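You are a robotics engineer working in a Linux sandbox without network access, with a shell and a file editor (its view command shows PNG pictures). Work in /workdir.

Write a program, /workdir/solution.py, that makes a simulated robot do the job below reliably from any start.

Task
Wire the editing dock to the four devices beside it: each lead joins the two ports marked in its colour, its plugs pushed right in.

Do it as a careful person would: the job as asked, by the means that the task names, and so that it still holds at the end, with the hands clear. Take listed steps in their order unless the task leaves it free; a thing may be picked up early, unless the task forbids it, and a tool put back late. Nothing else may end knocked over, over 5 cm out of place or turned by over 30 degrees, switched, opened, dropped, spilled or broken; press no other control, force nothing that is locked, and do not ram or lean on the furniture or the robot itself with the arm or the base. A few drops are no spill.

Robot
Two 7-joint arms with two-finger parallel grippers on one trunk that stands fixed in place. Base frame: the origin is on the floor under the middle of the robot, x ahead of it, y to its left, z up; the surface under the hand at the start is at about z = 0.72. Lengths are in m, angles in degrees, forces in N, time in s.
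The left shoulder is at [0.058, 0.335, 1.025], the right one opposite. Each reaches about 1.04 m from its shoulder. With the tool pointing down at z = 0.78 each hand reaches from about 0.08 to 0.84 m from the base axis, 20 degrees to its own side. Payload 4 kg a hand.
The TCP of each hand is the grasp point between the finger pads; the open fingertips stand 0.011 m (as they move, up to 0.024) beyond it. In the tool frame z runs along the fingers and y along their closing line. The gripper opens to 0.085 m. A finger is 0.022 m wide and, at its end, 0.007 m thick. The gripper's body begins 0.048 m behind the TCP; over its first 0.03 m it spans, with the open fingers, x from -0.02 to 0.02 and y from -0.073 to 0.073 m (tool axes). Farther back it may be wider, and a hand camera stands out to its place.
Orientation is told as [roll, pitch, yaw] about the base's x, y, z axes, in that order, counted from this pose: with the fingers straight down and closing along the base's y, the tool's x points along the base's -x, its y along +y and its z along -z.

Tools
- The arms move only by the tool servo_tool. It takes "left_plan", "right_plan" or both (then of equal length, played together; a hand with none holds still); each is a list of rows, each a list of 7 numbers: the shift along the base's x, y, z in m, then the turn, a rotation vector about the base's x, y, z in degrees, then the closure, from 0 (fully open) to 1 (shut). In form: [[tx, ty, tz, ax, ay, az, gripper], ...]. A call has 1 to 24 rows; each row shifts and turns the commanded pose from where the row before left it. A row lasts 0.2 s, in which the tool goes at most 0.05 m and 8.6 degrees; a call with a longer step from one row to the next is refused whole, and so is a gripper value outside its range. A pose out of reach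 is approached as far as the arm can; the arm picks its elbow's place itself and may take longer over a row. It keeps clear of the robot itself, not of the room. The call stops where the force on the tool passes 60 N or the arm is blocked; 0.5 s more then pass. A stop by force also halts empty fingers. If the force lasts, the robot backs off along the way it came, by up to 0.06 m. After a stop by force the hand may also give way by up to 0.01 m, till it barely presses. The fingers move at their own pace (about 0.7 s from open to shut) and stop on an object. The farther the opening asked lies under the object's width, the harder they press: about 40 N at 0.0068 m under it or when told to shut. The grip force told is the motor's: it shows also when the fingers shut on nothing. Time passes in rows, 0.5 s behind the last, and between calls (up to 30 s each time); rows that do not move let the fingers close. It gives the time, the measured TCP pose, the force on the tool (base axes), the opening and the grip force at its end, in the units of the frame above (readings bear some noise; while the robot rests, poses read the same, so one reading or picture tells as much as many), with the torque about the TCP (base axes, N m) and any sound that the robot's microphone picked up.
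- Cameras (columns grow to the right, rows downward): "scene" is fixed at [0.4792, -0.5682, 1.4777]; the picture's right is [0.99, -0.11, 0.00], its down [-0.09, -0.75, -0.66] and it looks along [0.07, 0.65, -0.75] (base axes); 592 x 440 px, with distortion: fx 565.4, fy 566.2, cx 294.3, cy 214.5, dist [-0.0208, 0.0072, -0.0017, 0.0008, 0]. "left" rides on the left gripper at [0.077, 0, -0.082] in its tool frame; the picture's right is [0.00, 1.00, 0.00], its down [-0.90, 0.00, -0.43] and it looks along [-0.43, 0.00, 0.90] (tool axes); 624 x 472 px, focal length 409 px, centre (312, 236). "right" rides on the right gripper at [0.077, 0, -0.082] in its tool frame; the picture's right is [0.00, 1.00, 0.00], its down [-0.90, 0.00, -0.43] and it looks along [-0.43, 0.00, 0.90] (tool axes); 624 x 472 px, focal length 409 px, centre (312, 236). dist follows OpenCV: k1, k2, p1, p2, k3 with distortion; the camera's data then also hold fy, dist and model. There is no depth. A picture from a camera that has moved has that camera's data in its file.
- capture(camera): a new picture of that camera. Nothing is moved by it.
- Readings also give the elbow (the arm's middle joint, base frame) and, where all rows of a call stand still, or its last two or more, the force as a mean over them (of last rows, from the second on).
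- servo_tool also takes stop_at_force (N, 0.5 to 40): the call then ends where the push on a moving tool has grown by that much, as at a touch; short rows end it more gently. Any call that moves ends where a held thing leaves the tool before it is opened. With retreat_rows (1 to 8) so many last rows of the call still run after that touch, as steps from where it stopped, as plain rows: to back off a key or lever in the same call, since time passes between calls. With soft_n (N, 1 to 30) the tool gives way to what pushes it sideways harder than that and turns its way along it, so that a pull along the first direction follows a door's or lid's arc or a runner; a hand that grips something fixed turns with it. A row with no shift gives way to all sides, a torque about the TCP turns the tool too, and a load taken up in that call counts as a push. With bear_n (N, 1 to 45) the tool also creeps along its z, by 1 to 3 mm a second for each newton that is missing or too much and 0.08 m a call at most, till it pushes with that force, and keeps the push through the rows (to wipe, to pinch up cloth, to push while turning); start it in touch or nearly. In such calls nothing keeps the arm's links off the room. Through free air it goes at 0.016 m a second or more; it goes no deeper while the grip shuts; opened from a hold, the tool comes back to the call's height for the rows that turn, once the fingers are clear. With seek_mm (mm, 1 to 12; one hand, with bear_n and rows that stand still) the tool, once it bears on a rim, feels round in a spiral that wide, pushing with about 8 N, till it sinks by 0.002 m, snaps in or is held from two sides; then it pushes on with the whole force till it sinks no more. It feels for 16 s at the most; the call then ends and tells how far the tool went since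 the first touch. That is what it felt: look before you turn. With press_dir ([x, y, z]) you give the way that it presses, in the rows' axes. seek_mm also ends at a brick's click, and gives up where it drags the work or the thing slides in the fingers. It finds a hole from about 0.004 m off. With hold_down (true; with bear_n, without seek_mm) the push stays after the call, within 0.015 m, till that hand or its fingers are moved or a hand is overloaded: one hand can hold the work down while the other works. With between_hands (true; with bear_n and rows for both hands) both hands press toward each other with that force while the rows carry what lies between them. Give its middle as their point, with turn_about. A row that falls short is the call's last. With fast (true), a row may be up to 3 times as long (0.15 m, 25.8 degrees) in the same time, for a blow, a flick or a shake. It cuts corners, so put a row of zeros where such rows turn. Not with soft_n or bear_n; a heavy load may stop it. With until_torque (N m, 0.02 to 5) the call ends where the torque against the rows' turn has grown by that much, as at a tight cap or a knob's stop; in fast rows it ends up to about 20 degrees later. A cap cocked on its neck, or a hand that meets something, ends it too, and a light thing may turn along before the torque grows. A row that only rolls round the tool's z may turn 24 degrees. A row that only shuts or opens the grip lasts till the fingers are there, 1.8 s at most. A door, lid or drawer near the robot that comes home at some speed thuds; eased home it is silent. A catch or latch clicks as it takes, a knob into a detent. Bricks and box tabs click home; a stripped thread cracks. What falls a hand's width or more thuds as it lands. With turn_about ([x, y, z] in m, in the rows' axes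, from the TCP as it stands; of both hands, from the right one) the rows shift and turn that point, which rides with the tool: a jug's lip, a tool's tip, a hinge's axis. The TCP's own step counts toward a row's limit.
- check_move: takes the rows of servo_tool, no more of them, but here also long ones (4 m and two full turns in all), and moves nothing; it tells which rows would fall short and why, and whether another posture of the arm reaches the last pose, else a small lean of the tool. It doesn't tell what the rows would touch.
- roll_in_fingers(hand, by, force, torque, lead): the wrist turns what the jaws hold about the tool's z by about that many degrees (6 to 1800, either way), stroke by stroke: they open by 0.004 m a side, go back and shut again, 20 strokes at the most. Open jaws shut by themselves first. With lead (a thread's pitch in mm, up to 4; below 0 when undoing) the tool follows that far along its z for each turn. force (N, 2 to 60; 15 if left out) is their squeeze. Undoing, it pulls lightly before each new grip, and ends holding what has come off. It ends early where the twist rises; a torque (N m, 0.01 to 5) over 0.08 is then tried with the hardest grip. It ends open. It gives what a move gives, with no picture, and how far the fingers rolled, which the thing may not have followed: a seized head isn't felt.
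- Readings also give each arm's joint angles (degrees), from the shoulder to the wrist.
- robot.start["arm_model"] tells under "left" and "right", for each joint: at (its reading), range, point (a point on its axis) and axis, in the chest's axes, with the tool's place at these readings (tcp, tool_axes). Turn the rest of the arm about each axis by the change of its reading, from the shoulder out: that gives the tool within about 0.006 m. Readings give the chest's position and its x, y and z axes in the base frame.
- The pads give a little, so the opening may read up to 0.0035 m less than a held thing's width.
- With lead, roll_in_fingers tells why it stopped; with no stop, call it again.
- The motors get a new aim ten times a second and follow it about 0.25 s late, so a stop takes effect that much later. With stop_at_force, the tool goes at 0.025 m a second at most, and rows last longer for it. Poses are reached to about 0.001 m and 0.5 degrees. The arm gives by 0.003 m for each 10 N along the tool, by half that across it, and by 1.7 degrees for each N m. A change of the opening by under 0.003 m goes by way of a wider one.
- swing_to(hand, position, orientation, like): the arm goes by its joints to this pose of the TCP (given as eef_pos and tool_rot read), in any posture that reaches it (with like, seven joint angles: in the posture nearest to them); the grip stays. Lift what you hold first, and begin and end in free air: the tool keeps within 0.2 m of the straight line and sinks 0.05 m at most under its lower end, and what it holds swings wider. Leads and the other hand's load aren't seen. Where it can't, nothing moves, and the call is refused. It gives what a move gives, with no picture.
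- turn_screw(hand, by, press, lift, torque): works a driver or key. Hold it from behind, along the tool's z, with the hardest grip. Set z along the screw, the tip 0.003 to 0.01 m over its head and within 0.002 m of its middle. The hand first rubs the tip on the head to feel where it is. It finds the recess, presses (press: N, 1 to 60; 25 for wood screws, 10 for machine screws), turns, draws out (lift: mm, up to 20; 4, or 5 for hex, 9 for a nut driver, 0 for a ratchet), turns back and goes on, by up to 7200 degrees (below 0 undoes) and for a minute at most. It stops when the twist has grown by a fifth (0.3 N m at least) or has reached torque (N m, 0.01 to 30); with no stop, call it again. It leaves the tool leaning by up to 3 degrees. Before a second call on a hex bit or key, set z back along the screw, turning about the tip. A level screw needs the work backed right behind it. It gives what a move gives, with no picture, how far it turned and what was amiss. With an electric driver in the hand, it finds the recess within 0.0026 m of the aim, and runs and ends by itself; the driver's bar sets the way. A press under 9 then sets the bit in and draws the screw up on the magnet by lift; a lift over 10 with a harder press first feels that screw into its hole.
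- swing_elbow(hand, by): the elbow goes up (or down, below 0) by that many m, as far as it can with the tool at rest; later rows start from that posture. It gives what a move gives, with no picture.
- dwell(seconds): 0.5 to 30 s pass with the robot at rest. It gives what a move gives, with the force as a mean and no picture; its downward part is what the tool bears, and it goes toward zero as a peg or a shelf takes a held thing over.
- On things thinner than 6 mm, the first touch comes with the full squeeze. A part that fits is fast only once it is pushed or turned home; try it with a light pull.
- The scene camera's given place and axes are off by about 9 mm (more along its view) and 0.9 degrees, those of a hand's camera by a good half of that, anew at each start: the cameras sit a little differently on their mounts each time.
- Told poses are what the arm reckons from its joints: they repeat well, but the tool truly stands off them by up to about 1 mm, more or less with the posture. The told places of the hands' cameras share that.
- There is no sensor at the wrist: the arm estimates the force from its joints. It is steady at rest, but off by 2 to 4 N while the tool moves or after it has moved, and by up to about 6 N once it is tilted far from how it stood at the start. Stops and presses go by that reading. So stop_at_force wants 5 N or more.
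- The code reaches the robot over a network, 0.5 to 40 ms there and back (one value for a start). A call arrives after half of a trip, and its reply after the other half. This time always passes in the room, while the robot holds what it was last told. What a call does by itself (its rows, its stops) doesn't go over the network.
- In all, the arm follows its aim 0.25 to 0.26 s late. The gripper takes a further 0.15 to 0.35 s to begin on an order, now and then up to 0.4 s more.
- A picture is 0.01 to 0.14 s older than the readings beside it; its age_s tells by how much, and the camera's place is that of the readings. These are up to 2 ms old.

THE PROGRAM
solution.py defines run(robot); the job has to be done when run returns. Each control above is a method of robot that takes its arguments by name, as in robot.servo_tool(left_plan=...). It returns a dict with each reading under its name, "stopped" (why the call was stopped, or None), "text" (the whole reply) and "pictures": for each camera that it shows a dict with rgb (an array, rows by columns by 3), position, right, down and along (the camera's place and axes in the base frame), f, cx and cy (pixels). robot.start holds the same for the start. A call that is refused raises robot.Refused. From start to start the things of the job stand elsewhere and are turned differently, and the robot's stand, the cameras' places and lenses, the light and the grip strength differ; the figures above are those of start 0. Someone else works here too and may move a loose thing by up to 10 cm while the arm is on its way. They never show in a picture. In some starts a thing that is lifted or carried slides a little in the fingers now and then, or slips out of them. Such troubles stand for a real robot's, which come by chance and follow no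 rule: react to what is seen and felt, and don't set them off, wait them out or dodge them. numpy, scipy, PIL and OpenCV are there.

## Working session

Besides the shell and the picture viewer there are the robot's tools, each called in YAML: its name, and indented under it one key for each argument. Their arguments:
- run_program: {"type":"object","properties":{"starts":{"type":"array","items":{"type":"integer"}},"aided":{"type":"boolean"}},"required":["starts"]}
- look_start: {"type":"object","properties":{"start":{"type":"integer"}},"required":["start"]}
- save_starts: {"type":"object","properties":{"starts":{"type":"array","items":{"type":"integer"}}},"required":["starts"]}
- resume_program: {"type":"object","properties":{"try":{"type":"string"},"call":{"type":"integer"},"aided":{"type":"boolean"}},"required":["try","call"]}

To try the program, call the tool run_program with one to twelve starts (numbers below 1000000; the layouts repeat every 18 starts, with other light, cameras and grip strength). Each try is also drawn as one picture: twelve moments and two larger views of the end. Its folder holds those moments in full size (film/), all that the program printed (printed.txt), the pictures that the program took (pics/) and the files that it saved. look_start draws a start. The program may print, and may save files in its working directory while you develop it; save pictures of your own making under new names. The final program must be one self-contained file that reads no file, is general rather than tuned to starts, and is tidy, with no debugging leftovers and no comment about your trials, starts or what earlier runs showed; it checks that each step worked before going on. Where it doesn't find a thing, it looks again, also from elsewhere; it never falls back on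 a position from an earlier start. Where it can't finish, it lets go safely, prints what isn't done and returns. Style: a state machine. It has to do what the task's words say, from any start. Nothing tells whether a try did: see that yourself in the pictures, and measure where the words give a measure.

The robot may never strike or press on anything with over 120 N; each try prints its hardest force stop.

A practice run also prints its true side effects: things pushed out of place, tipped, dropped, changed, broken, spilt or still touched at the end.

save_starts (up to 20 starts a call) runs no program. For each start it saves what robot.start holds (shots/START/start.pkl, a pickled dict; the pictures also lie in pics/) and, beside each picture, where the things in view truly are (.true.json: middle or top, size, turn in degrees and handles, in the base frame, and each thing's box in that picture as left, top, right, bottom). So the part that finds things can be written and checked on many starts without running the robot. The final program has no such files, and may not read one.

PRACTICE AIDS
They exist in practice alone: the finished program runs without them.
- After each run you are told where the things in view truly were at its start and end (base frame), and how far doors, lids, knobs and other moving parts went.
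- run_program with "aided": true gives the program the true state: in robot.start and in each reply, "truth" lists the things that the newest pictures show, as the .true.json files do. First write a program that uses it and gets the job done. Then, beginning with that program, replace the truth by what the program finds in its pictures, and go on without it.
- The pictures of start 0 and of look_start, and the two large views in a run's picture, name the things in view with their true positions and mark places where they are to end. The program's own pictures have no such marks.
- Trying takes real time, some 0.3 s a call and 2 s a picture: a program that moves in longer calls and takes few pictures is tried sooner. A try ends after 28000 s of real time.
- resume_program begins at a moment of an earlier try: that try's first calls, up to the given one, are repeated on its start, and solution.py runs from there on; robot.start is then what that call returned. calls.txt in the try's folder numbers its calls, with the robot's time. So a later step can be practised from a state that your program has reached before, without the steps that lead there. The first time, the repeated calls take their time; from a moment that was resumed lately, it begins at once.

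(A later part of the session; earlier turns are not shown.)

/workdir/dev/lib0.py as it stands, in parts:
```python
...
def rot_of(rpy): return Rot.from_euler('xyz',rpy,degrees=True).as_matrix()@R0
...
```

View /workdir/view/a.png

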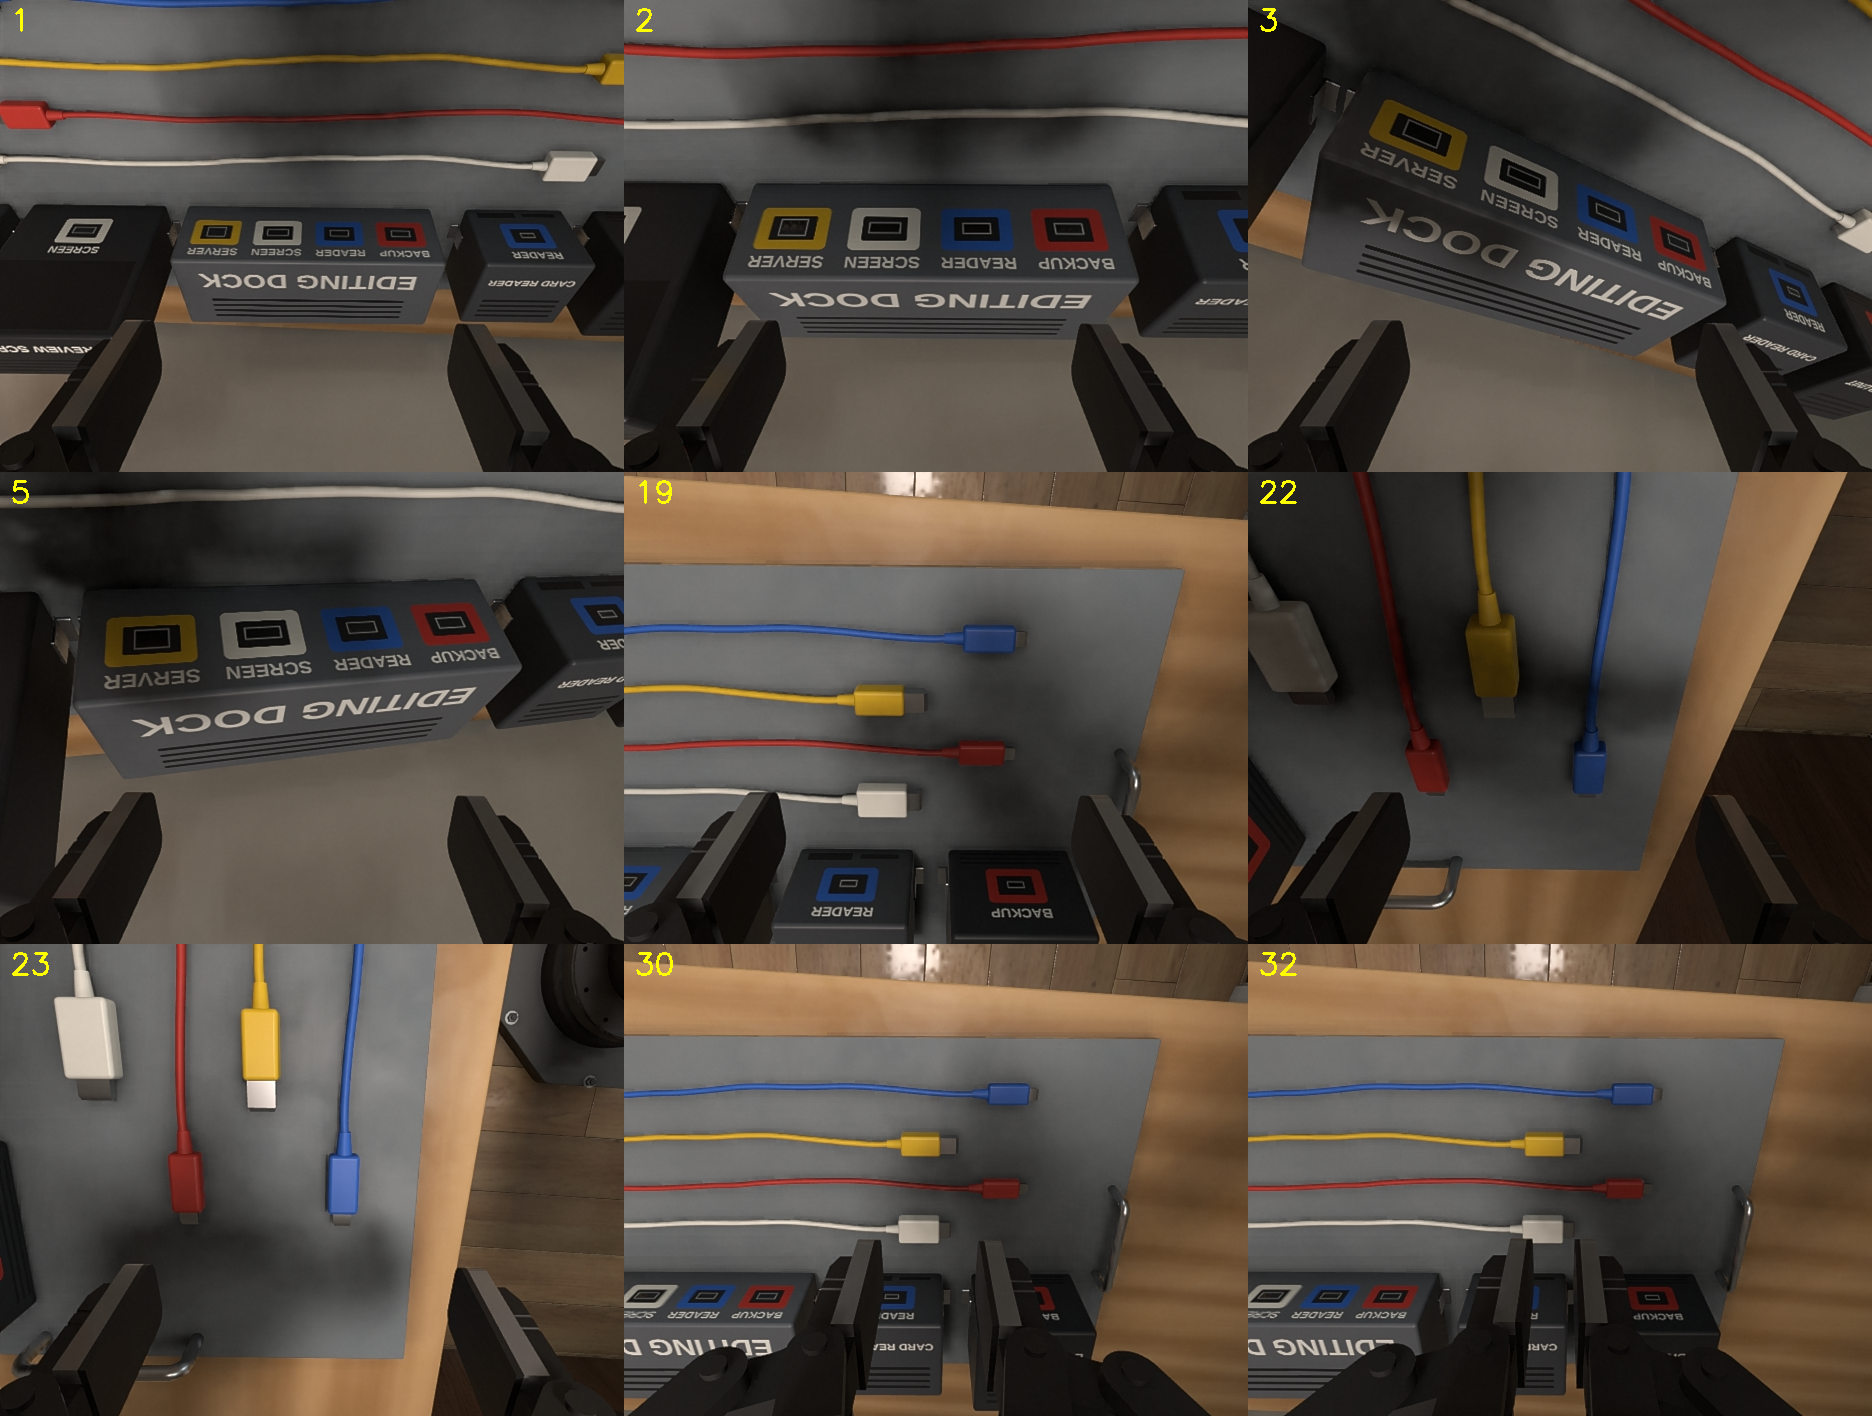

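```bash
cd /workdir; cat > dev/ba.py <<'E'
import sys; sys.path.insert(0,'dev')
from lib0 import *
import glob,cv2
from scipy.ndimage import map_coordinates, gaussian_filter1d
from scipy.optimize import least_squares
np.set_printoptions(precision=4,suppress=True,linewidth=160)
def load(f):
    r=pickle.load(open(f,'rb')); c=list(r['pictures'])[0]; p=r['pictures'][c]
    R=np.array([p['right'],p['down'],p['along']]).T; u,_,vt=np.linalg.svd(R); R=u@vt
    return dict(cam=c,rgb=p['rgb'],R=R,t=np.array(p['position']),f=p['f'],c=np.array([p['cx'],p['cy']]),read=r.get('read'),truth=r.get('truth'))
def proj(v,X,m):
    R=v['R']@Rot.from_rotvec(m[3:6]).as_matrix(); t=v['t']+v['R']@m[:3]
    q=(X-t)@R
    return q[:,:2]/q[:,2:]*v['f']*(1+(m[6] if len(m)>6 else 0))+v['c']-0.5
def chan(rgb,col):
    r,g,b=[rgb[...,i].astype(np.float32) for i in range(3)]
    return {'red':r-0.5*(g+b)*0.6,'blue':b-0.6*r,'yellow':0.5*(r+g)-0.5*b,'white':(r+g+b)/3}[col]
def find_edges(img,p,n,rad,sign=-1):
    s=np.arange(-rad,rad+0.01,0.5)
    t=np.stack([-n[:,1],n[:,0]],1)
    pr=0
    for o in (-1,0,1):
        q=p[:,None]+s[None,:,None]*n[:,None]+o*t[:,None]
        pr=pr+map_coordinates(img,[q[...,1],q[...,0]],order=1,mode='nearest')/3
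    g=sign*gaussian_filter1d(pr,1.4,axis=1,order=1)*2
    k=np.clip(g.argmax(1),1,len(s)-2); i=np.arange(len(p))
    a,b,c=g[i,k-1],g[i,k],g[i,k+1]
    d=s[k]+0.5*np.clip(0.5*(a-c)/(a-2*b+c-1e-9),-1,1)
    return p+d[:,None]*n,b
def rect(w,h,n=5,fr=0.7):
    u=np.linspace(-fr,fr,n); o=np.ones(n)
    P=np.concatenate([np.c_[o*w,u*h],np.c_[-o*w,u*h],np.c_[u*w,o*h],np.c_[u*w,-o*h]])/2
    N=np.concatenate([np.c_[o,0*o],np.c_[-o,0*o],np.c_[0*o,o],np.c_[0*o,-o]])
    return P,N
PORTS=[('red',.27),('blue',.15),('red',.06),('blue',.02),('white',-.02),('yellow',-.06),('white',-.15),('yellow',-.27)]
def ringpts(c,yaw,dims):
    ey=np.array([-np.sin(yaw),np.cos(yaw),0]); ez=np.array([0,0,1.])
    P1,N1=rect(*dims[:2]); P2,N2=rect(*dims[2:4])
    P=np.r_[P1,P2]; N=np.r_[N1,-N2]
    return c+P@np.array([ey,ez]),N@np.array([ey,ez])
def normals(v,X,N,m,T=None):
    if T is None:
        T=np.cross(N,np.cross(N[0],N[10]))
    p=proj(v,X,m); t=proj(v,X+1e-3*T,m)-p; t/=np.linalg.norm(t,axis=1)[:,None]
    n=np.stack([-t[:,1],t[:,0]],1); n*=np.sign(((proj(v,X+1e-3*N,m)-p)*n).sum(1))[:,None]
    return p,n
if __name__=='__main__':
  fs=sorted(glob.glob('runs/004_start0/cap*.pkl'))
  for hand,idx in (('left',list(range(0,20))+[23,24,28]),('right',list(range(34,44))+list(range(45,54)))):
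    V=[load(fs[i]) for i in idx]
    yaw=np.radians(3.); ex=np.array([np.cos(yaw),np.sin(yaw),0]); ey=np.array([-ex[1],ex[0],0]); c0=np.array([.684,.03,.731])
    C=np.array([c0+0.05*ex+y*ey+[0,0,.03] for _,y in PORTS]); dims=np.array([.032,.029,.020,.016]); m=np.zeros(7); bias=0
    for it in range(6):
        obs=[]
        for vi,v in enumerate(V):
            for k,(col,_) in enumerate(PORTS):
                X,N=ringpts(C[k],yaw,dims); p,n=normals(v,X,N,m)
                if p.min()<12 or p[:,0].max()>610 or p[:,1].max()>460: continue
                if ((p[:,1]>315)&((p[:,0]<175)|(p[:,0]>440))).any(): continue
                if ((X-v['t'])@v['R'][:,2]).min()<0.05: continue
                img=chan(v['rgb'],col)
                if it<2:
                    best=None
                    r=30 if it==0 else 12
                    dd=np.array([(a,b) for a in range(-r,r+1) for b in range(-r,r+1)])
                    f=lambda q: map_coordinates(img,[q[...,1],q[...,0]],order=1,mode='nearest')
                    sc=np.minimum(f(p[None]+dd[:,None]-2.5*n)-f(p[None]+dd[:,None]+2.5*n),30).mean(1)
                    p=p+dd[sc.argmax()]
                q,st=find_edges(img,p,n,4 if it<3 else 2.5)
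                ok=st>max(2,0.3*np.median(st))
                obs.append((vi,k,q,n,ok))
        def res(x,det=False):
            m=x[:7]; yaw=x[7]; dims=x[8:12]; C=x[13:].reshape(8,3); out=[]
            for vi,k,q,n,ok in obs:
                X,_=ringpts(C[k],yaw,dims)
                out.append((((proj(V[vi],X,m)-q)*n).sum(1)+x[12])[ok])
            if det: return out
            return np.concatenate(out+[(C-Cprev).ravel()*1,[m[6]*3000]])
        Cprev=C.copy()
        s=least_squares(res,np.r_[m,yaw,dims,bias,C.ravel()],loss='soft_l1',f_scale=0.5,x_scale=np.r_[np.ones(12)*1e-3,1,np.ones(24)*1e-3])
        x=s.x; m=x[:7]; yaw=x[7]; dims=x[8:12]; bias=x[12]; C=x[13:].reshape(8,3)
        print(hand,it,len(obs),'rms',np.sqrt(np.mean(s.fun**2)),np.median(abs(s.fun)))
    print('mount mm',m[:3]*1e3,'deg',np.degrees(m[3:6]),m[6],'yaw',np.degrees(yaw),'dims',dims*1e3,'bias',bias)
    ex=np.array([np.cos(yaw),np.sin(yaw),0]); ey=np.array([-ex[1],ex[0],0])
    print(np.c_[(C-c0)@ex,(C-c0)@ey,C[:,2]-c0[2]]*1e3)
    d=res(x,True)
    print([(idx[o[0]]+1,o[1],round(float(np.sqrt(np.mean(r**2))),2)) for o,r in zip(obs,d)])
    for v in V[:6]:
        Rt=rot_of(v['read'][hand+'_tool_rot']); print((v['t']-v['read'][hand+'_eef_pos'])@Rt*1e3, np.degrees(Rot.from_matrix(Rt.T@v['R']).as_euler('ZXY')))
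    pickle.dump(dict(m=m,yaw=yaw,C=C,dims=dims),open(f'dev/cal0_{hand}.pkl','wb'))
E
time python3 dev/ba.py
```

```text
left 0 55 rms 2.8949939882805715 0.20687393578964391
left 1 56 rms 0.7122921499031566 0.14388516218644307
left 2 56 rms 0.2955958826775171 0.1423427806933857
left 3 56 rms 0.28467585357387704 0.14229571594437224
left 4 56 rms 0.28467718479320087 0.14244955384834118
left 5 56 rms 0.2846771854721547 0.14245463624703994
mount mm [ 2.0371 -2.0336 -3.1506] deg [ 0.1282 -0.1267 -0.5054] -4.713132289695786e-05 yaw 3.1315884874638407 dims [36.0783 26.1252 23.1981 15.0941] bias 0.15646555366912446
[[  38.843   275.4102   30.9363]
 [  39.0041  168.3374   30.7736]
 [  39.0786   70.7909   30.702 ]
 [  39.2417   23.7967   30.4235]
 [  39.177   -23.256    30.5208]
 [  39.2298  -70.3733   30.5167]
 [  39.3374 -172.375    30.2953]
 [  49.3798 -270.1141   30.    ]]
[(1, 1, 0.26), (1, 2, 0.26), (1, 3, 0.14), (1, 4, 0.25), (1, 5, 0.34), (1, 6, 0.15), (2, 2, 0.15), (2, 3, 0.33), (2, 4, 0.31), (2, 5, 0.19), (3, 1, 0.08), (3, 2, 0.1), (3, 3, 0.23), (3, 4, 0.24), (3, 5, 0.21), (4, 2, 0.07), (4, 3, 0.15), (4, 4, 0.08), (4, 5, 0.1), (4, 6, 0.08), (5, 2, 0.13), (5, 3, 0.23), (5, 4, 0.23), (5, 5, 0.19), (6, 3, 0.14), (6, 4, 0.25), (6, 5, 0.28), (7, 3, 0.28), (7, 4, 0.37), (8, 0, 0.22), (8, 1, 0.21), (8, 2, 0.17), (8, 3, 0.28), (9, 0, 0.31), (9, 1, 0.09), (9, 2, 0.12), (10, 0, 0.1), (10, 1, 0.35), (11, 0, 0.43), (11, 1, 0.34), (11, 2, 0.23), (11, 3, 0.14), (12, 0, 0.65), (12, 1, 0.6), (13, 1, 0.24), (13, 2, 0.21), (14, 1, 0.56), (15, 3, 0.59), (16, 2, 0.15), (17, 1, 0.19), (18, 0, 0.62), (19, 0, 0.23), (19, 1, 0.2), (24, 1, 0.44), (29, 0, 0.63), (29, 1, 0.13)]
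[ 77.6487   0.7647 -80.4063] [ 89.9228 -25.5501  -0.0585]
[ 77.55     0.6448 -80.4994] [ 89.9161 -25.5227   0.0179]
[ 77.1586   0.6403 -80.5061] [ 89.8995 -25.4582  -0.0702]
[ 78.0329   0.4748 -80.3735] [ 89.9123 -25.5535  -0.0476]
[ 77.6946   0.7158 -80.5954] [ 89.8901 -25.4868  -0.0272]
[ 77.7374   1.027  -80.3817] [ 89.919  -25.512   -0.0461]
right 0 50 rms 4.955703743081866 0.31908493900049784
right 1 53 rms 1.1391739935797147 0.23510562942671753
right 2 55 rms 0.4734418428581587 0.2263954361480794
right 3 53 rms 0.42087098016541485 0.22823496356408077
right 4 52 rms 0.40729648503132215 0.22384596840285031
right 5 54 rms 0.421889052960043 0.22815607963323176
mount mm [-0.7243  2.844   2.6437] deg [-0.0503  0.0291 -0.0065] -1.1685168121412434e-05 yaw 3.11644097178391 dims [35.9982 26.042  23.0731 14.9437] bias 0.3085795476256685
[[  50.5486  269.8978   30.    ]
 [  61.8166  183.8782    9.3585]
 [  39.4365   70.017    32.2424]
 [  39.2346   22.9548   32.5381]
 [  39.1011  -23.9599   32.591 ]
 [  38.9891  -70.9571   32.644 ]
 [  38.7763 -172.4323   32.7824]
 [  38.6046 -283.0362   32.8301]]
[(35, 1, 1.01), (35, 2, 0.34), (35, 3, 0.29), (35, 4, 0.3), (35, 5, 0.25), (35, 6, 0.2), (36, 2, 0.22), (36, 3, 0.2), (36, 4, 0.32), (36, 5, 0.36), (37, 1, 1.17), (37, 2, 0.28), (37, 3, 0.32), (37, 4, 0.43), (37, 5, 0.69), (38, 2, 0.29), (38, 3, 0.26), (38, 4, 0.28), (38, 5, 0.33), (38, 6, 0.58), (39, 1, 1.17), (39, 2, 0.16), (39, 3, 0.31), (39, 4, 0.3), (39, 5, 0.28), (40, 3, 0.7), (40, 4, 0.7), (40, 5, 0.68), (41, 3, 0.26), (41, 4, 0.23), (42, 4, 0.17), (42, 5, 0.15), (42, 6, 0.3), (42, 7, 0.19), (43, 5, 0.28), (43, 6, 0.29), (43, 7, 0.2), (44, 4, 0.15), (44, 5, 0.16), (44, 6, 0.18), (44, 7, 0.47), (46, 5, 0.28), (46, 6, 0.42), (46, 7, 0.56), (47, 6, 0.21), (47, 7, 0.15), (48, 6, 0.37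), (49, 4, 0.69), (50, 4, 0.35), (50, 5, 0.33), (51, 6, 0.62), (52, 7, 0.58), (53, 6, 0.2), (53, 7, 0.59)]
[ 76.688    0.7287 -82.9088] [ 89.9498 -25.4887  -0.0295]
[ 76.7483   0.5667 -82.9048] [ 89.9456 -25.5174  -0.0192]
[ 76.3102   0.8761 -82.7443] [ 89.9153 -25.5016  -0.1   ]
[ 76.8403   0.3383 -83.169 ] [ 89.9364 -25.5968  -0.0053]
[ 76.3649   0.5633 -82.6834] [ 89.8321 -25.5119  -0.0657]
[ 76.8842  -0.0006 -83.1104] [ 89.9135 -25.5472  -0.0259]
real	0m38.724s
user	0m47.851s
sys	0m0.379s
```

```bash
cd /workdir; cat > dev/t2.py <<'E'
from ba import *
fs=sorted(glob.glob('runs/004_start0/cap*.pkl'))
for f in fs:
    v=load(f); hand=v['cam']
    Rt=rot_of(v['read'][hand+'_tool_rot']); d=v['t']-v['read'][hand+'_eef_pos']
    Rm=np.array([[0,1,0],[-np.cos(np.radians(25.5)),0,-np.sin(np.radians(25.5))],[-np.sin(np.radians(25.5)),0,np.cos(np.radians(25.5))]]).T
    Rt2=v['R']@Rm.T
    print(f[-13:],np.round(d@Rt2*1e3,2),np.round((d-Rt2@[.077,0,-.082])*1e3,2), np.round(Rot.from_matrix(Rt2@Rt.T).as_rotvec(degrees=True),2),v['read'][hand+'_tool_rot'])
for s in range(18):
    d=pickle.load(open(f'shots/{s}/start.pkl','rb'))
    print(s,[np.round((d['pictures'][h]['position']-d[h+'_eef_pos'])@rot_of(d[h+'_tool_rot'])*1e3,1) for h in ('left','right')],[np.round((np.array(d['arm_model'][h]['tcp'])@np.array(d['chest axes'])+d['chest position']-d[h+'_eef_pos'])*1e3,1) for h in ('left','right')])
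E
python3 dev/t2.py
```

```text
_001_left.pkl [ 77.58   0.76 -80.47] [-0.08  0.76 -1.63] [-0.06 -0.05  0.03] [0.0, -19.6, 3.3]
_002_left.pkl [ 77.52   0.79 -80.53] [ 0.26  0.8  -1.53] [-0.03 -0.02  0.09] [-0.1, -30.5, 2.6]
_003_left.pkl [ 77.22   0.65 -80.45] [ 0.02  0.79 -1.5 ] [-0.1  -0.01  0.04] [0.2, -24.7, 33.0]
_004_left.pkl [ 77.96   0.51 -80.45] [ 0.05  0.54 -1.81] [-0.08 -0.02  0.04] [0.1, -25.2, -26.7]
_005_left.pkl [ 77.71   0.81 -80.58] [ 0.02  1.15 -1.37] [-0.08 -0.02  0.07] [14.5, -35.0, 3.3]
_006_left.pkl [ 77.72   1.05 -80.4 ] [-0.24  0.6  -1.94] [-0.06  0.    0.05] [-14.6, -15.4, 2.6]
_007_left.pkl [ 77.75   0.76 -80.29] [-0.33  0.74 -1.85] [-0.08  0.    0.04] [-0.3, -14.6, 3.0]
_008_left.pkl [ 77.56   0.58 -80.72] [-0.12  0.57 -1.39] [-0.04 -0.04  0.04] [-0.1, -20.2, 3.0]
_009_left.pkl [ 77.7    0.81 -80.65] [ 0.03  0.81 -1.51] [-0.06 -0.    0.04] [0.1, -30.0, 3.0]
_010_left.pkl [ 77.37   0.55 -80.42] [-0.02  0.64 -1.59] [-0.07 -0.08  0.05] [0.0, -24.8, 33.2]
_011_left.pkl [ 77.96   0.7  -80.9 ] [-0.04  0.8  -1.41] [-0.06 -0.04  0.03] [-0.2, -25.3, -26.9]
_012_left.pkl [ 78.     0.59 -80.56] [-0.16  0.93 -1.59] [-0.04 -0.09  0.07] [14.9, -34.9, 3.2]
_013_left.pkl [ 77.47   1.06 -80.47] [-0.02  0.64 -1.81] [-0.09 -0.05  0.05] [-14.5, -15.2, 2.8]
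_014_left.pkl [ 77.31   0.45 -80.46] [ 0.07  0.45 -1.57] [-0.08 -0.07  0.04] [-0.3, -14.7, 2.7]
_015_left.pkl [ 77.48   0.77 -80.27] [ 0.09  0.77 -1.79] [-0.1  -0.08  0.06] [0.0, -20.0, 3.4]
_016_left.pkl [ 77.58   0.87 -80.55] [-0.09  0.86 -1.57] [-0.07 -0.06  0.09] [-0.1, -20.2, 2.8]
_017_left.pkl [ 77.49   0.83 -80.33] [ 0.08  0.83 -1.73] [-0.08 -0.04  0.07] [-0.1, -20.3, 2.8]
_018_left.pkl [ 77.31   0.75 -80.29] [ 0.24  0.76 -1.71] [-0.13 -0.08  0.01] [0.0, -19.7, 3.3]
_019_left.pkl [ 77.03   0.92 -80.04] [-0.08  0.93 -1.96] [-0.09  0.01  0.01] [0.3, -0.2, 3.2]
_020_left.pkl [ 77.33   0.39 -80.04] [-0.35  0.37 -1.96] [-0.13 -0.04  0.09] [-0.1, 0.3, 2.6]
_021_left.pkl [ 77.08   0.56 -80.05] [-0.24  0.57 -1.93] [-0.1  -0.    0.08] [0.0, -10.3, 48.3]
_022_left.pkl [ 76.79   0.32 -80.1 ] [-0.35  0.67 -1.79] [-0.1  -0.08  0.05] [-0.2, -14.8, 92.9]
_023_left.pkl [ 76.04   0.33 -80.38] [-0.36  0.64 -1.76] [-0.12 -0.03  0.09] [0.0, 10.1, 93.1]
_024_left.pkl [ 76.83   0.42 -80.43] [ 0.15  0.43 -1.57] [-0.04 -0.05  0.05] [0.2, -0.2, 2.7]
_025_left.pkl [ 77.08   0.55 -80.12] [-0.11  0.55 -1.87] [-0.11  0.    0.03] [0.2, -0.1, 3.4]
_026_left.pkl [ 76.8    0.77 -80.28] [-0.24  0.87 -1.67] [-0.11  0.    0.03] [-0.4, -9.9, 48.1]
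_027_left.pkl [ 76.46   0.39 -80.05] [-0.45  1.01 -1.74] [-0.04 -0.04 -0.01] [0.4, -15.0, 92.9]
_028_left.pkl [ 76.04   0.26 -79.96] [-0.27  0.57 -2.17] [-0.15 -0.    0.07] [-0.5, 9.9, 92.7]
_029_left.pkl [ 76.88   0.85 -79.92] [ 0.07  0.87 -2.08] [-0.04 -0.02  0.06] [0.3, 0.3, 3.0]
_030_left.pkl [ 76.88   0.85 -79.92] [ 0.07  0.87 -2.08] [-0.04 -0.02  0.06] [0.3, 0.3, 3.0]
_031_left.pkl [ 76.88   0.85 -79.92] [ 0.07  0.87 -2.08] [-0.04 -0.02  0.06] [0.3, 0.3, 3.0]
_032_left.pkl [ 76.88   0.85 -79.92] [ 0.07  0.87 -2.08] [-0.04 -0.02  0.06] [0.3, 0.3, 3.0]
_033_left.pkl [ 76.88   0.85 -79.92] [ 0.07  0.87 -2.08] [-0.04 -0.02  0.06] [0.3, 0.3, 3.0]
_034_left.pkl [ 76.88   0.85 -79.92] [ 0.07  0.87 -2.08] [-0.04 -0.02  0.06] [0.3, 0.3, 3.0]
035_right.pkl [ 76.7    0.74 -82.89] [-0.07  0.74  0.94] [-0.04  0.01  0.03] [-0.3, -20.1, 3.4]
036_right.pkl [ 76.72   0.6  -82.93] [-0.25  0.59  0.94] [-0.04 -0.02  0.03] [0.0, -29.8, 2.8]
037_right.pkl [ 76.31   0.8  -82.75] [-0.18  0.83  0.98] [-0.08 -0.06 -0.  ] [0.5, -25.3, 32.8]
038_right.pkl [ 76.7    0.41 -83.3 ] [-0.06  0.5   1.3 ] [-0.07 -0.07  0.05] [-0.3, -25.0, -26.9]
039_right.pkl [ 76.35   0.66 -82.7 ] [0.02 0.46 1.07] [-0.12 -0.05  0.07] [15.1, -34.9, 3.3]
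040_right.pkl [ 76.82   0.07 -83.17] [-0.13  0.37  1.12] [-0.04 -0.03  0.08] [-15.3, -14.9, 2.9]
041_right.pkl [ 76.77   0.54 -83.35] [-0.16  0.53  1.36] [-0.08 -0.09  0.01] [0.2, -15.0, 3.0]
042_right.pkl [ 76.61   0.22 -82.91] [0.04 0.23 0.98] [-0.12 -0.06  0.08] [0.1, -20.0, 2.6]
043_right.pkl [ 76.57   0.49 -82.68] [-0.    0.49  0.8 ] [-0.07 -0.01  0.05] [-0.3, -30.0, 3.6]
044_right.pkl [ 76.33   0.96 -82.58] [-0.22  1.    0.81] [-0.14 -0.03  0.03] [0.2, -25.1, 32.6]
045_right.pkl [ 76.86   0.38 -83.05] [-0.11  0.48  1.02] [-0.13 -0.05  0.03] [-0.1, -24.4, -26.1]
046_right.pkl [ 76.53   1.04 -82.77] [-0.23  0.8   1.09] [-0.05 -0.02  0.04] [15.1, -35.3, 2.0]
047_right.pkl [ 76.67   0.31 -83.01] [0.05 0.56 0.95] [-0.11 -0.04  0.05] [-14.9, -15.1, 2.8]
048_right.pkl [ 76.97   0.59 -82.98] [-0.26  0.58  0.95] [-0.09 -0.    0.1 ] [0.1, -15.2, 3.2]
049_right.pkl [ 76.61   0.75 -82.85] [0.04 0.76 0.93] [-0.04 -0.03  0.06] [-0.1, -19.6, 3.0]
050_right.pkl [ 76.78   0.61 -83.23] [-0.25  0.6   1.23] [-0.04 -0.02  0.1 ] [-0.1, -20.3, 2.9]
051_right.pkl [ 76.54   0.25 -83.  ] [0.08 0.25 1.1 ] [-0.05 -0.07  0.03] [0.3, -20.0, 3.2]
052_right.pkl [ 76.62   0.5  -83.28] [-0.1   0.5   1.34] [-0.02 -0.02  0.04] [0.1, -19.9, 2.8]
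053_right.pkl [ 77.21   0.51 -82.85] [-0.24  0.51  0.85] [-0.09 -0.04 -0.  ] [-0.2, 0.0, 3.0]
054_right.pkl [ 77.38   0.62 -82.78] [-0.41  0.6   0.78] [-0.1  -0.09  0.1 ] [-0.2, 0.1, 2.9]
055_right.pkl [ 77.4    0.16 -83.08] [-0.33  0.51  0.99] [-0.08 -0.01  0.08] [0.4, -10.3, -42.1]
056_right.pkl [ 77.23  -0.32 -83.24] [-0.36  0.52  1.14] [-0.07 -0.08  0.05] [-0.1, -14.7, -86.5]
057_right.pkl [ 77.52  -0.41 -82.94] [-0.42  0.33  1.01] [-0.05 -0.04  0.09] [-0.2, 10.2, -87.1]
058_right.pkl [ 77.14   0.33 -82.93] [-0.16  0.33  0.93] [-0.04 -0.07  0.07] [-0.1, -0.1, 3.0]
059_right.pkl [ 77.4    0.59 -83.04] [-0.44  0.57  1.04] [-0.11 -0.08  0.02] [0.0, -0.1, 2.9]
060_right.pkl [ 77.43   0.25 -83.11] [-0.29  0.6   1.02] [-0.08 -0.02  0.05] [0.0, -10.0, -42.0]
061_right.pkl [ 76.9   -0.45 -83.13] [-0.48  0.16  1.11] [-0.01 -0.04  0.01] [1.2, -15.5, -85.8]
062_right.pkl [ 77.67  -0.15 -83.04] [-0.14  0.46  1.15] [-0.08 -0.06  0.08] [-1.5, 10.5, -88.2]
063_right.pkl [ 77.27   0.52 -82.77] [-0.3   0.51  0.76] [-0.09 -0.02  0.05] [-0.4, -0.1, 3.0]
064_right.pkl [ 77.27   0.62 -82.77] [-0.3   0.61  0.76] [-0.09 -0.02  0.06] [-0.4, -0.1, 3.0]
065_right.pkl [ 77.27   0.52 -82.77] [-0.3   0.51  0.76] [-0.09 -0.02  0.05] [-0.4, -0.1, 3.0]
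066_right.pkl [ 77.27   0.62 -82.77] [-0.3   0.61  0.76] [-0.09 -0.02  0.06] [-0.4, -0.1, 3.0]
067_right.pkl [ 77.27   0.52 -82.77] [-0.3   0.51  0.76] [-0.09 -0.02  0.06] [-0.4, -0.1, 3.0]
068_right.pkl [ 77.27   0.61 -82.77] [-0.3   0.6   0.76] [-0.09 -0.02  0.05] [-0.4, -0.1, 3.0]
0 [array([ 77. ,   0.6, -80.6]), array([ 77.5,   0.3, -82.9])] [array([0.3, 0. , 0.2]), array([-0.2,  0. , -0.1])]
1 [array([ 76.4,  -0.5, -80.5]), array([ 76.2,  -0.3, -82.8])] [array([ 0. ,  0.1, -0.2]), array([0.1, 0.1, 0. ])]
2 [array([ 76.3,   0.4, -80.2]), array([ 76.4,   0.6, -82.8])] [array([ 0. ,  0.1, -0.2]), array([ 0.1,  0.1, -0.1])]
3 [array([ 76.5,  -0.4, -80.4]), array([ 76.2,  -0.3, -82.7])] [array([0. , 0. , 0.1]), array([0. , 0.1, 0.1])]
4 [array([ 77.6,   0.4, -80.4]), array([ 77.4,  -0.2, -83. ])] [array([-0. ,  0.1, -0.2]), array([0.2, 0.1, 0.1])]
5 [array([ 77.1,   0.7, -80.4]), array([ 77.3,   0.4, -82.8])] [array([-0.2, -0. ,  0. ]), array([-0.2, -0.1,  0.1])]
6 [array([ 76.1,  -0.1, -80.1]), array([ 76.2,   0.1, -82.9])] [array([-0.1, -0.1,  0.1]), array([-0.1,  0. ,  0. ])]
7 [array([ 76.8,  -0.6, -80.2]), array([ 77. ,  -0.8, -82.8])] [array([ 0.2,  0.1, -0.2]), array([ 0.1, -0.2, -0.1])]
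8 [array([ 77.5,   0.1, -80.5]), array([ 77.6,  -0.1, -82.7])] [array([ 0.1, -0.2,  0. ]), array([ 0.1, -0.1, -0.2])]
9 [array([ 76.1,   0.2, -79.9]), array([ 76.2,   0.3, -83.2])] [array([-0.2,  0.1, -0.2]), array([-0.1, -0.1,  0.1])]
10 [array([ 77. ,  -0.4, -80.6]), array([ 77. ,  -0.6, -82.6])] [array([-0.1, -0.1, -0.2]), array([-0.1, -0.3, -0.2])]
11 [array([ 77.4,   0.1, -80.2]), array([ 77.5,   0. , -82.7])] [array([-0.2,  0. , -0.1]), array([-0.1, -0.1, -0.3])]
12 [array([ 77.2,  -0.7, -80.3]), array([ 76.8,  -0.8, -83.4])] [array([ 0.2, -0. ,  0.2]), array([0.4, 0.1, 0.4])]
13 [array([ 76.9,   0.5, -80.5]), array([ 77.3,   0.7, -82.7])] [array([0.1, 0.1, 0.1]), array([-0.2,  0.2,  0.1])]
14 [array([ 76.6,  -0.8, -80.3]), array([ 76.4,  -0.2, -82.9])] [array([-0.1, -0.2,  0.1]), array([ 0. , -0. ,  0.1])]
15 [array([ 76.2,  -0.2, -80.5]), array([ 76.6,   0.3, -82.6])] [array([0.2, 0. , 0. ]), array([-0.1,  0.2,  0.1])]
16 [array([ 77.6,  -0.6, -80.6]), array([ 77.2,  -0.5, -82.7])] [array([ 0. , -0.2,  0. ]), array([0.1, 0. , 0. ])]
17 [array([ 77.3,   0.5, -80.7]), array([ 77.2,   0.7, -83. ])] [array([-0. , -0.2, -0. ]), array([ 0.1, -0. ,  0. ])]
```

```bash
cd /workdir; cat > dev/t3.py <<'E'
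from ba import *
fs=sorted(glob.glob('runs/004_start0/cap*.pkl'))
cal={h:pickle.load(open(f'dev/cal0_{h}.pkl','rb')) for h in ('left','right')}
def rectify(i,c,z,S=10,W=70,Hh=34):
    v=load(fs[i-1]); k=cal[v['cam']]; yaw=k['yaw']
    ex=np.array([np.cos(yaw),np.sin(yaw),0]); ey=np.array([-ex[1],ex[0],0])
    z0=k['C'][3,2]-0.032
    a,b=np.meshgrid((np.arange(W*S)-W*S/2)/S*1e-3,(np.arange(Hh*S)-Hh*S/2)/S*1e-3)
    X=np.array([*c,z0+z])+a[...,None]*ey+b[...,None]*ex
    p=proj(v,X.reshape(-1,3),k['m']).reshape(*a.shape,2).astype(np.float32)
    im=cv2.remap(v['rgb'][:,:,::-1],p[...,0],p[...,1],cv2.INTER_CUBIC)
    im=np.clip((im/255.)**0.7*255,0,255).astype('uint8')
    for x in range(0,W*S,5*S): cv2.line(im,(x,0),(x,12),(0,255,0)); cv2.line(im,(x,Hh*S-12),(x,Hh*S),(0,255,0))
    for y in range(2*S,Hh*S,5*S): cv2.line(im,(0,y),(12,y),(0,255,0))
    cv2.putText(im,str(i),(20,30),0,0.7,(0,255,255),1)
    return im
rows=[]
rows.append([rectify(i,(0.556,0.273),0.009) for i in (20,23)])
rows.append([rectify(i,(0.595,0.218),0.013) for i in (20,23)])
rows.append([rectify(i,(0.667,0.218),0.011) for i in (25,28)])
rows.append([rectify(i,(0.58,-0.165),0.010) for i in (54,57)])
cv2.imwrite('view/a.png',np.vstack([np.hstack(r) for r in rows]))
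E
python3 dev/t3.py
```

```text
(no output)
```

View /workdir/view/a.png

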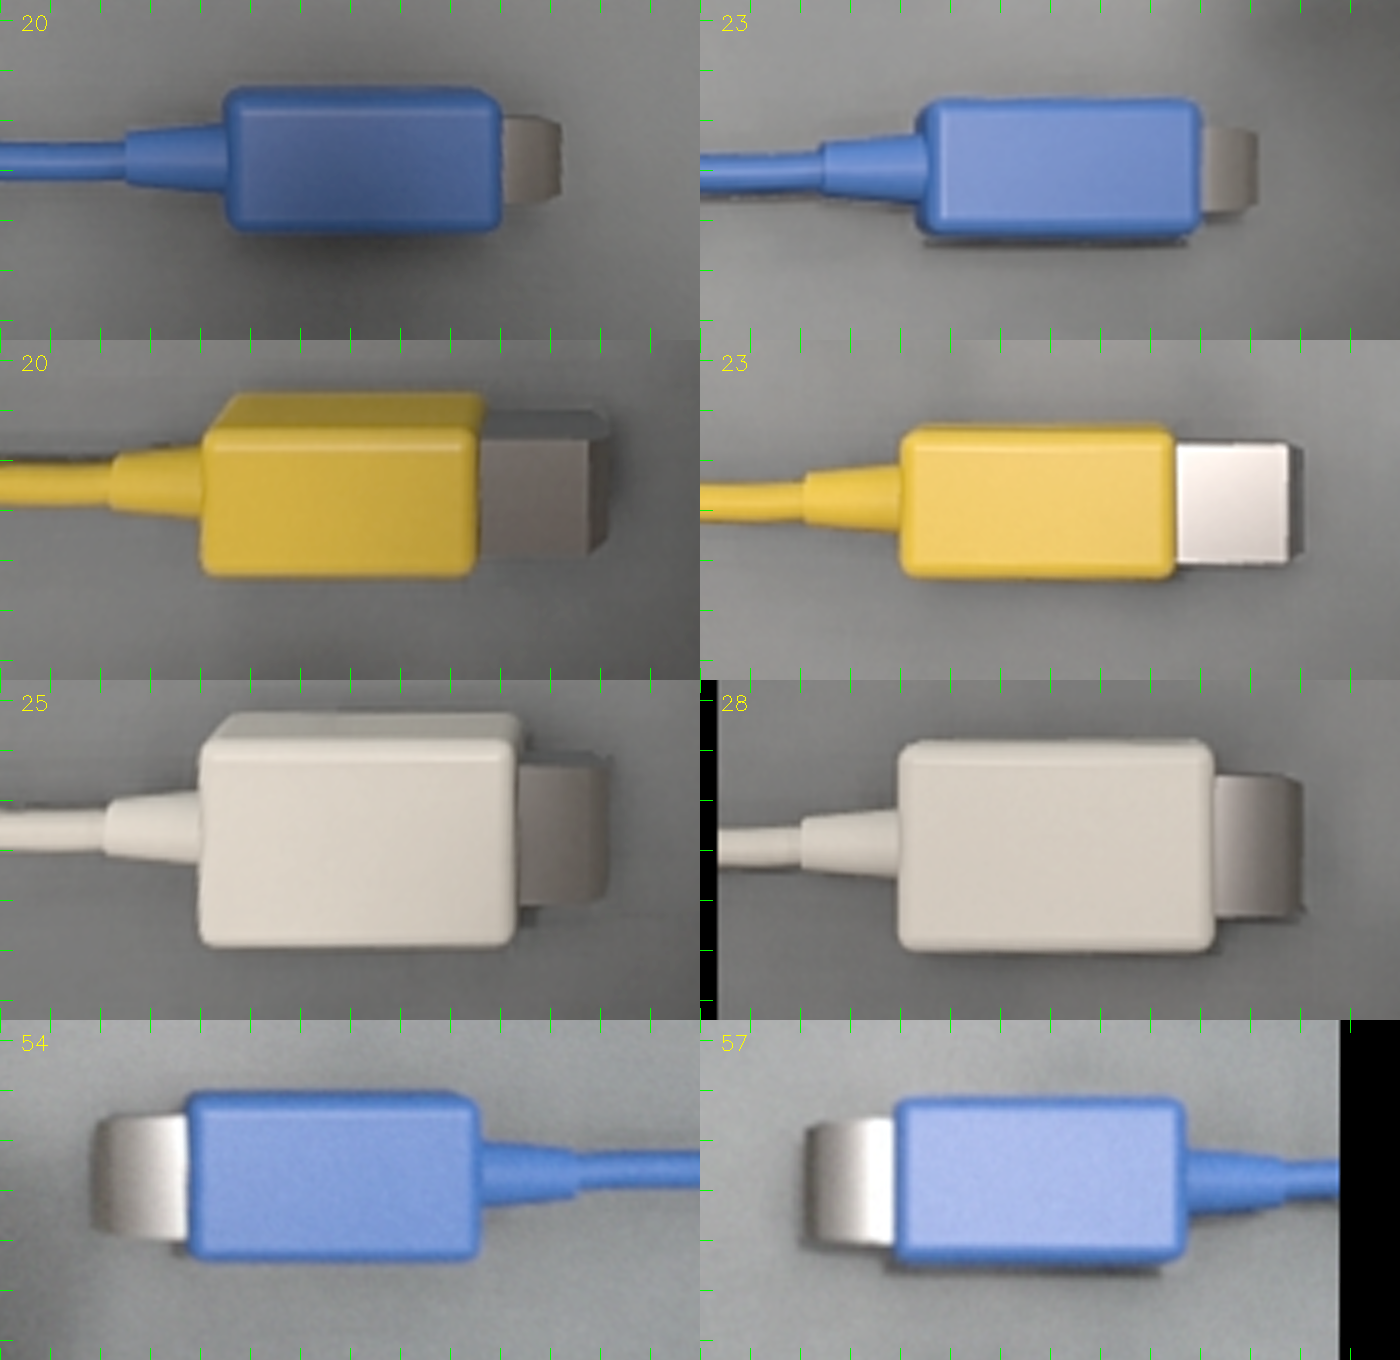

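```bash
cd /workdir; cat > dev/lib1.py <<'E'
import numpy as np, pickle, json
from scipy.spatial.transform import Rotation as Rot
np.set_printoptions(precision=4,suppress=True,linewidth=160)
R0=np.diag([-1.,1.,-1.])
def rot_of(rpy): return Rot.from_euler('xyz',rpy,degrees=True).as_matrix()@R0
def ori(yaw,tilt,roll=0): return Rot.from_euler('ZYX',[yaw,-tilt,roll],degrees=True).as_matrix()@R0
class H:
    def __init__(s,robot):
        s.r=robot; s.last=robot.start; s.g={'left':0.,'right':0.}; s.n=0
        s.cmd={h:s.pose(h) for h in s.g}
    def pose(s,h): return np.array(s.last[h+'_eef_pos']),rot_of(s.last[h+'_tool_rot'])
    def log(s,h,tag=''):
        L=s.last; p,R=s.pose(h)
        extra=[l for l in L['text'].split('\n') if not l.startswith(('time','left_','right_','chest','left j','right j'))]
        print(tag,h[0],p,'dev',((p-s.cmd[h][0])*1e3).round(1),Rot.from_matrix(R@s.cmd[h][1].T).as_rotvec(degrees=True).round(1),'F',L[h+'_wrist_force'],'M',L[h+'_moment'],'w',L[h+'_grip_width'],L[h+'_grasp_force'],L['stopped'],extra)
    def move(s,h,p=None,R=None,g=None,step=0.045,rstep=8,tag='',hold=0,**kw):
        p0,Ra=s.cmd[h]
        if R is None: R=Ra
        if p is None: p=p0
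        if g is not None: s.g[h]=g
        d=np.array(p)-p0; rv=Rot.from_matrix(R@Ra.T).as_rotvec(degrees=True)
        n=int(max(1,np.ceil(np.linalg.norm(d)/step),np.ceil(np.linalg.norm(rv)/rstep)))
        rows=[[*map(float,d/n),*map(float,rv/n),s.g[h]]]*n+[[0,0,0,0,0,0,s.g[h]]]*hold
        while rows:
            s.last=s.r.servo_tool(**{h+'_plan':rows[:24]},**kw); rows=rows[24:]
        s.cmd[h]=(np.array(p,float),R)
        s.log(h,tag)
        if s.last['stopped']: s.cmd[h]=s.pose(h)
        return s.last
    def by(s,h,d,**kw): return s.move(h,s.cmd[h][0]+d,**kw)
    def settle(s,h,p,R,n=3):
        for i in range(n):
            q,Q=s.pose(h)
            s.move(h,s.cmd[h][0]+0.8*(p-q),Rot.from_rotvec(0.8*Rot.from_matrix(R@Q.T).as_rotvec()).as_matrix()@s.cmd[h][1],tag='settle')
            q,Q=s.pose(h)
            print('   err',((q-p)*1e3).round(2),Rot.from_matrix(Q@R.T).as_rotvec(degrees=True).round(2))
    def cap(s,c,name=None):
        r=s.r.capture(camera=c); pic=r['pictures'][c]
        s.n+=1
        r=dict(r); r['read']={k:v for k,v in s.last.items() if k!='pictures'}
        pickle.dump(r,open(f'cap_{s.n:03d}_{name or c}.pkl','wb'))
        return r
E
cat dev/lib1.py > solution.py; cat >> solution.py <<'E'
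DIM={17:(.030,.0095,.010),14:(.028,.006,.009),21:(.032,.009,.011),15:(.028,.013,.013)}
def run(robot):
    h=H(robot)
    T=robot.start['truth']
    yaw=3.12; a=np.radians(yaw)
    ex=np.array([np.cos(a),np.sin(a),0]); ey=np.array([-ex[1],ex[0],0]); ez=np.array([0,0,1.]); c=np.array([.684,.03,0.731])
    def P(x,y,z): return c+x*ex+y*ey+[0,0,z]
    h.move('right',P(-0.2,-0.42,0.3),ori(yaw,0))
    hand='left'
    t=[t for t in T if t['name']=='white plug' and t['centre'][1]>0][0]
    body,tip,hh=DIM[round(t['size'][0]*1000)]
    py=t['yaw']+90; u=np.array([np.cos(np.radians(py)),np.sin(np.radians(py)),0])
    front=np.array(t['centre'])+u*(t['size'][2]/2-tip); front[2]=0.731+hh/2
    tilt=12
    R=ori(py,tilt)
    pad=front-u*0.017; pad[2]=0.731+0.001+0.011*np.sin(np.radians(tilt))
    tcp=pad-R[:,2]*0.0235
    h.move(hand,tcp+[0,0,0.12],R,g=0.55)
    h.move(hand,tcp+[0,0,0.03],R); h.cap(hand)
    h.move(hand,tcp+[0,0,0.004],R,step=0.01)
    h.settle(hand,tcp+[0,0,0.004],R)
    for i in range(8): h.by(hand,[0,0,-0.0005],tag='down')
    h.cap(hand)
    h.move(hand,g=1.0,hold=3); h.cap(hand)
    p,Q=h.pose(hand); off=Q.T@(front-p); Rp=Q.T@ori(py,0)
    print('off',off)
    h.by(hand,[0,0,0.06],step=0.02); h.cap(hand); h.cap('scene')
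    port=P(0.0392,-0.0233-0.0007,0.032)
    R2=ori(yaw,0)@Rp.T
    def at(d,z=0): return port-ex*(tip+d)+ez*z-R2@off
    h.move(hand,at(0.03,0.04),R2,step=0.02,rstep=6); h.cap(hand); h.cap('scene')
    h.move(hand,at(0.004),R2,step=0.01)
    h.settle(hand,at(0.004),R2); h.cap(hand)
    for i in range(34):
        L=h.by(hand,ex*0.0005,tag='push %.1f'%((h.pose(hand)[0]-at(0))@ex*1e3),hold=2)
        if np.array(L[hand+'_wrist_force'])@ex<-14: break
    h.cap(hand)
    for i in range(8):
        L=h.by(hand,-ex*0.0005,tag='back %.1f'%((h.pose(hand)[0]-at(0))@ex*1e3),hold=2)
        if np.array(L[hand+'_wrist_force'])@ex>4: break
    h.move(hand,g=0.6,hold=2); h.cap(hand)
    h.by(hand,[-0.01,0,0.06]); h.cap(hand)
    h.move(hand,P(-0.15,0.1,0.3),ori(yaw,0),g=0); h.cap(hand); h.cap('scene')
E
cat > dev/show.py <<'E'
import sys,glob,pickle,cv2,numpy as np
d=sys.argv[1]; fs=sorted(glob.glob(d+'/cap*.pkl'))
idx=[int(a) for a in sys.argv[2:]] or range(1,len(fs)+1)
ims=[]
for i in idx:
    r=pickle.load(open(fs[i-1],'rb')); p=list(r['pictures'].values())[0]
    im=cv2.resize(p['rgb'][:,:,::-1],(624,472)); im=np.clip((im/255.)**0.75*255,0,255).astype('uint8'); cv2.putText(im,str(i),(10,30),0,1,(0,255,255),2); ims.append(im)
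while len(ims)%3: ims.append(ims[0]*0)
cv2.imwrite('view/a.png',np.vstack([np.hstack(ims[i:i+3]) for i in range(0,len(ims),3)]))
E
```

```text
(no output)
```

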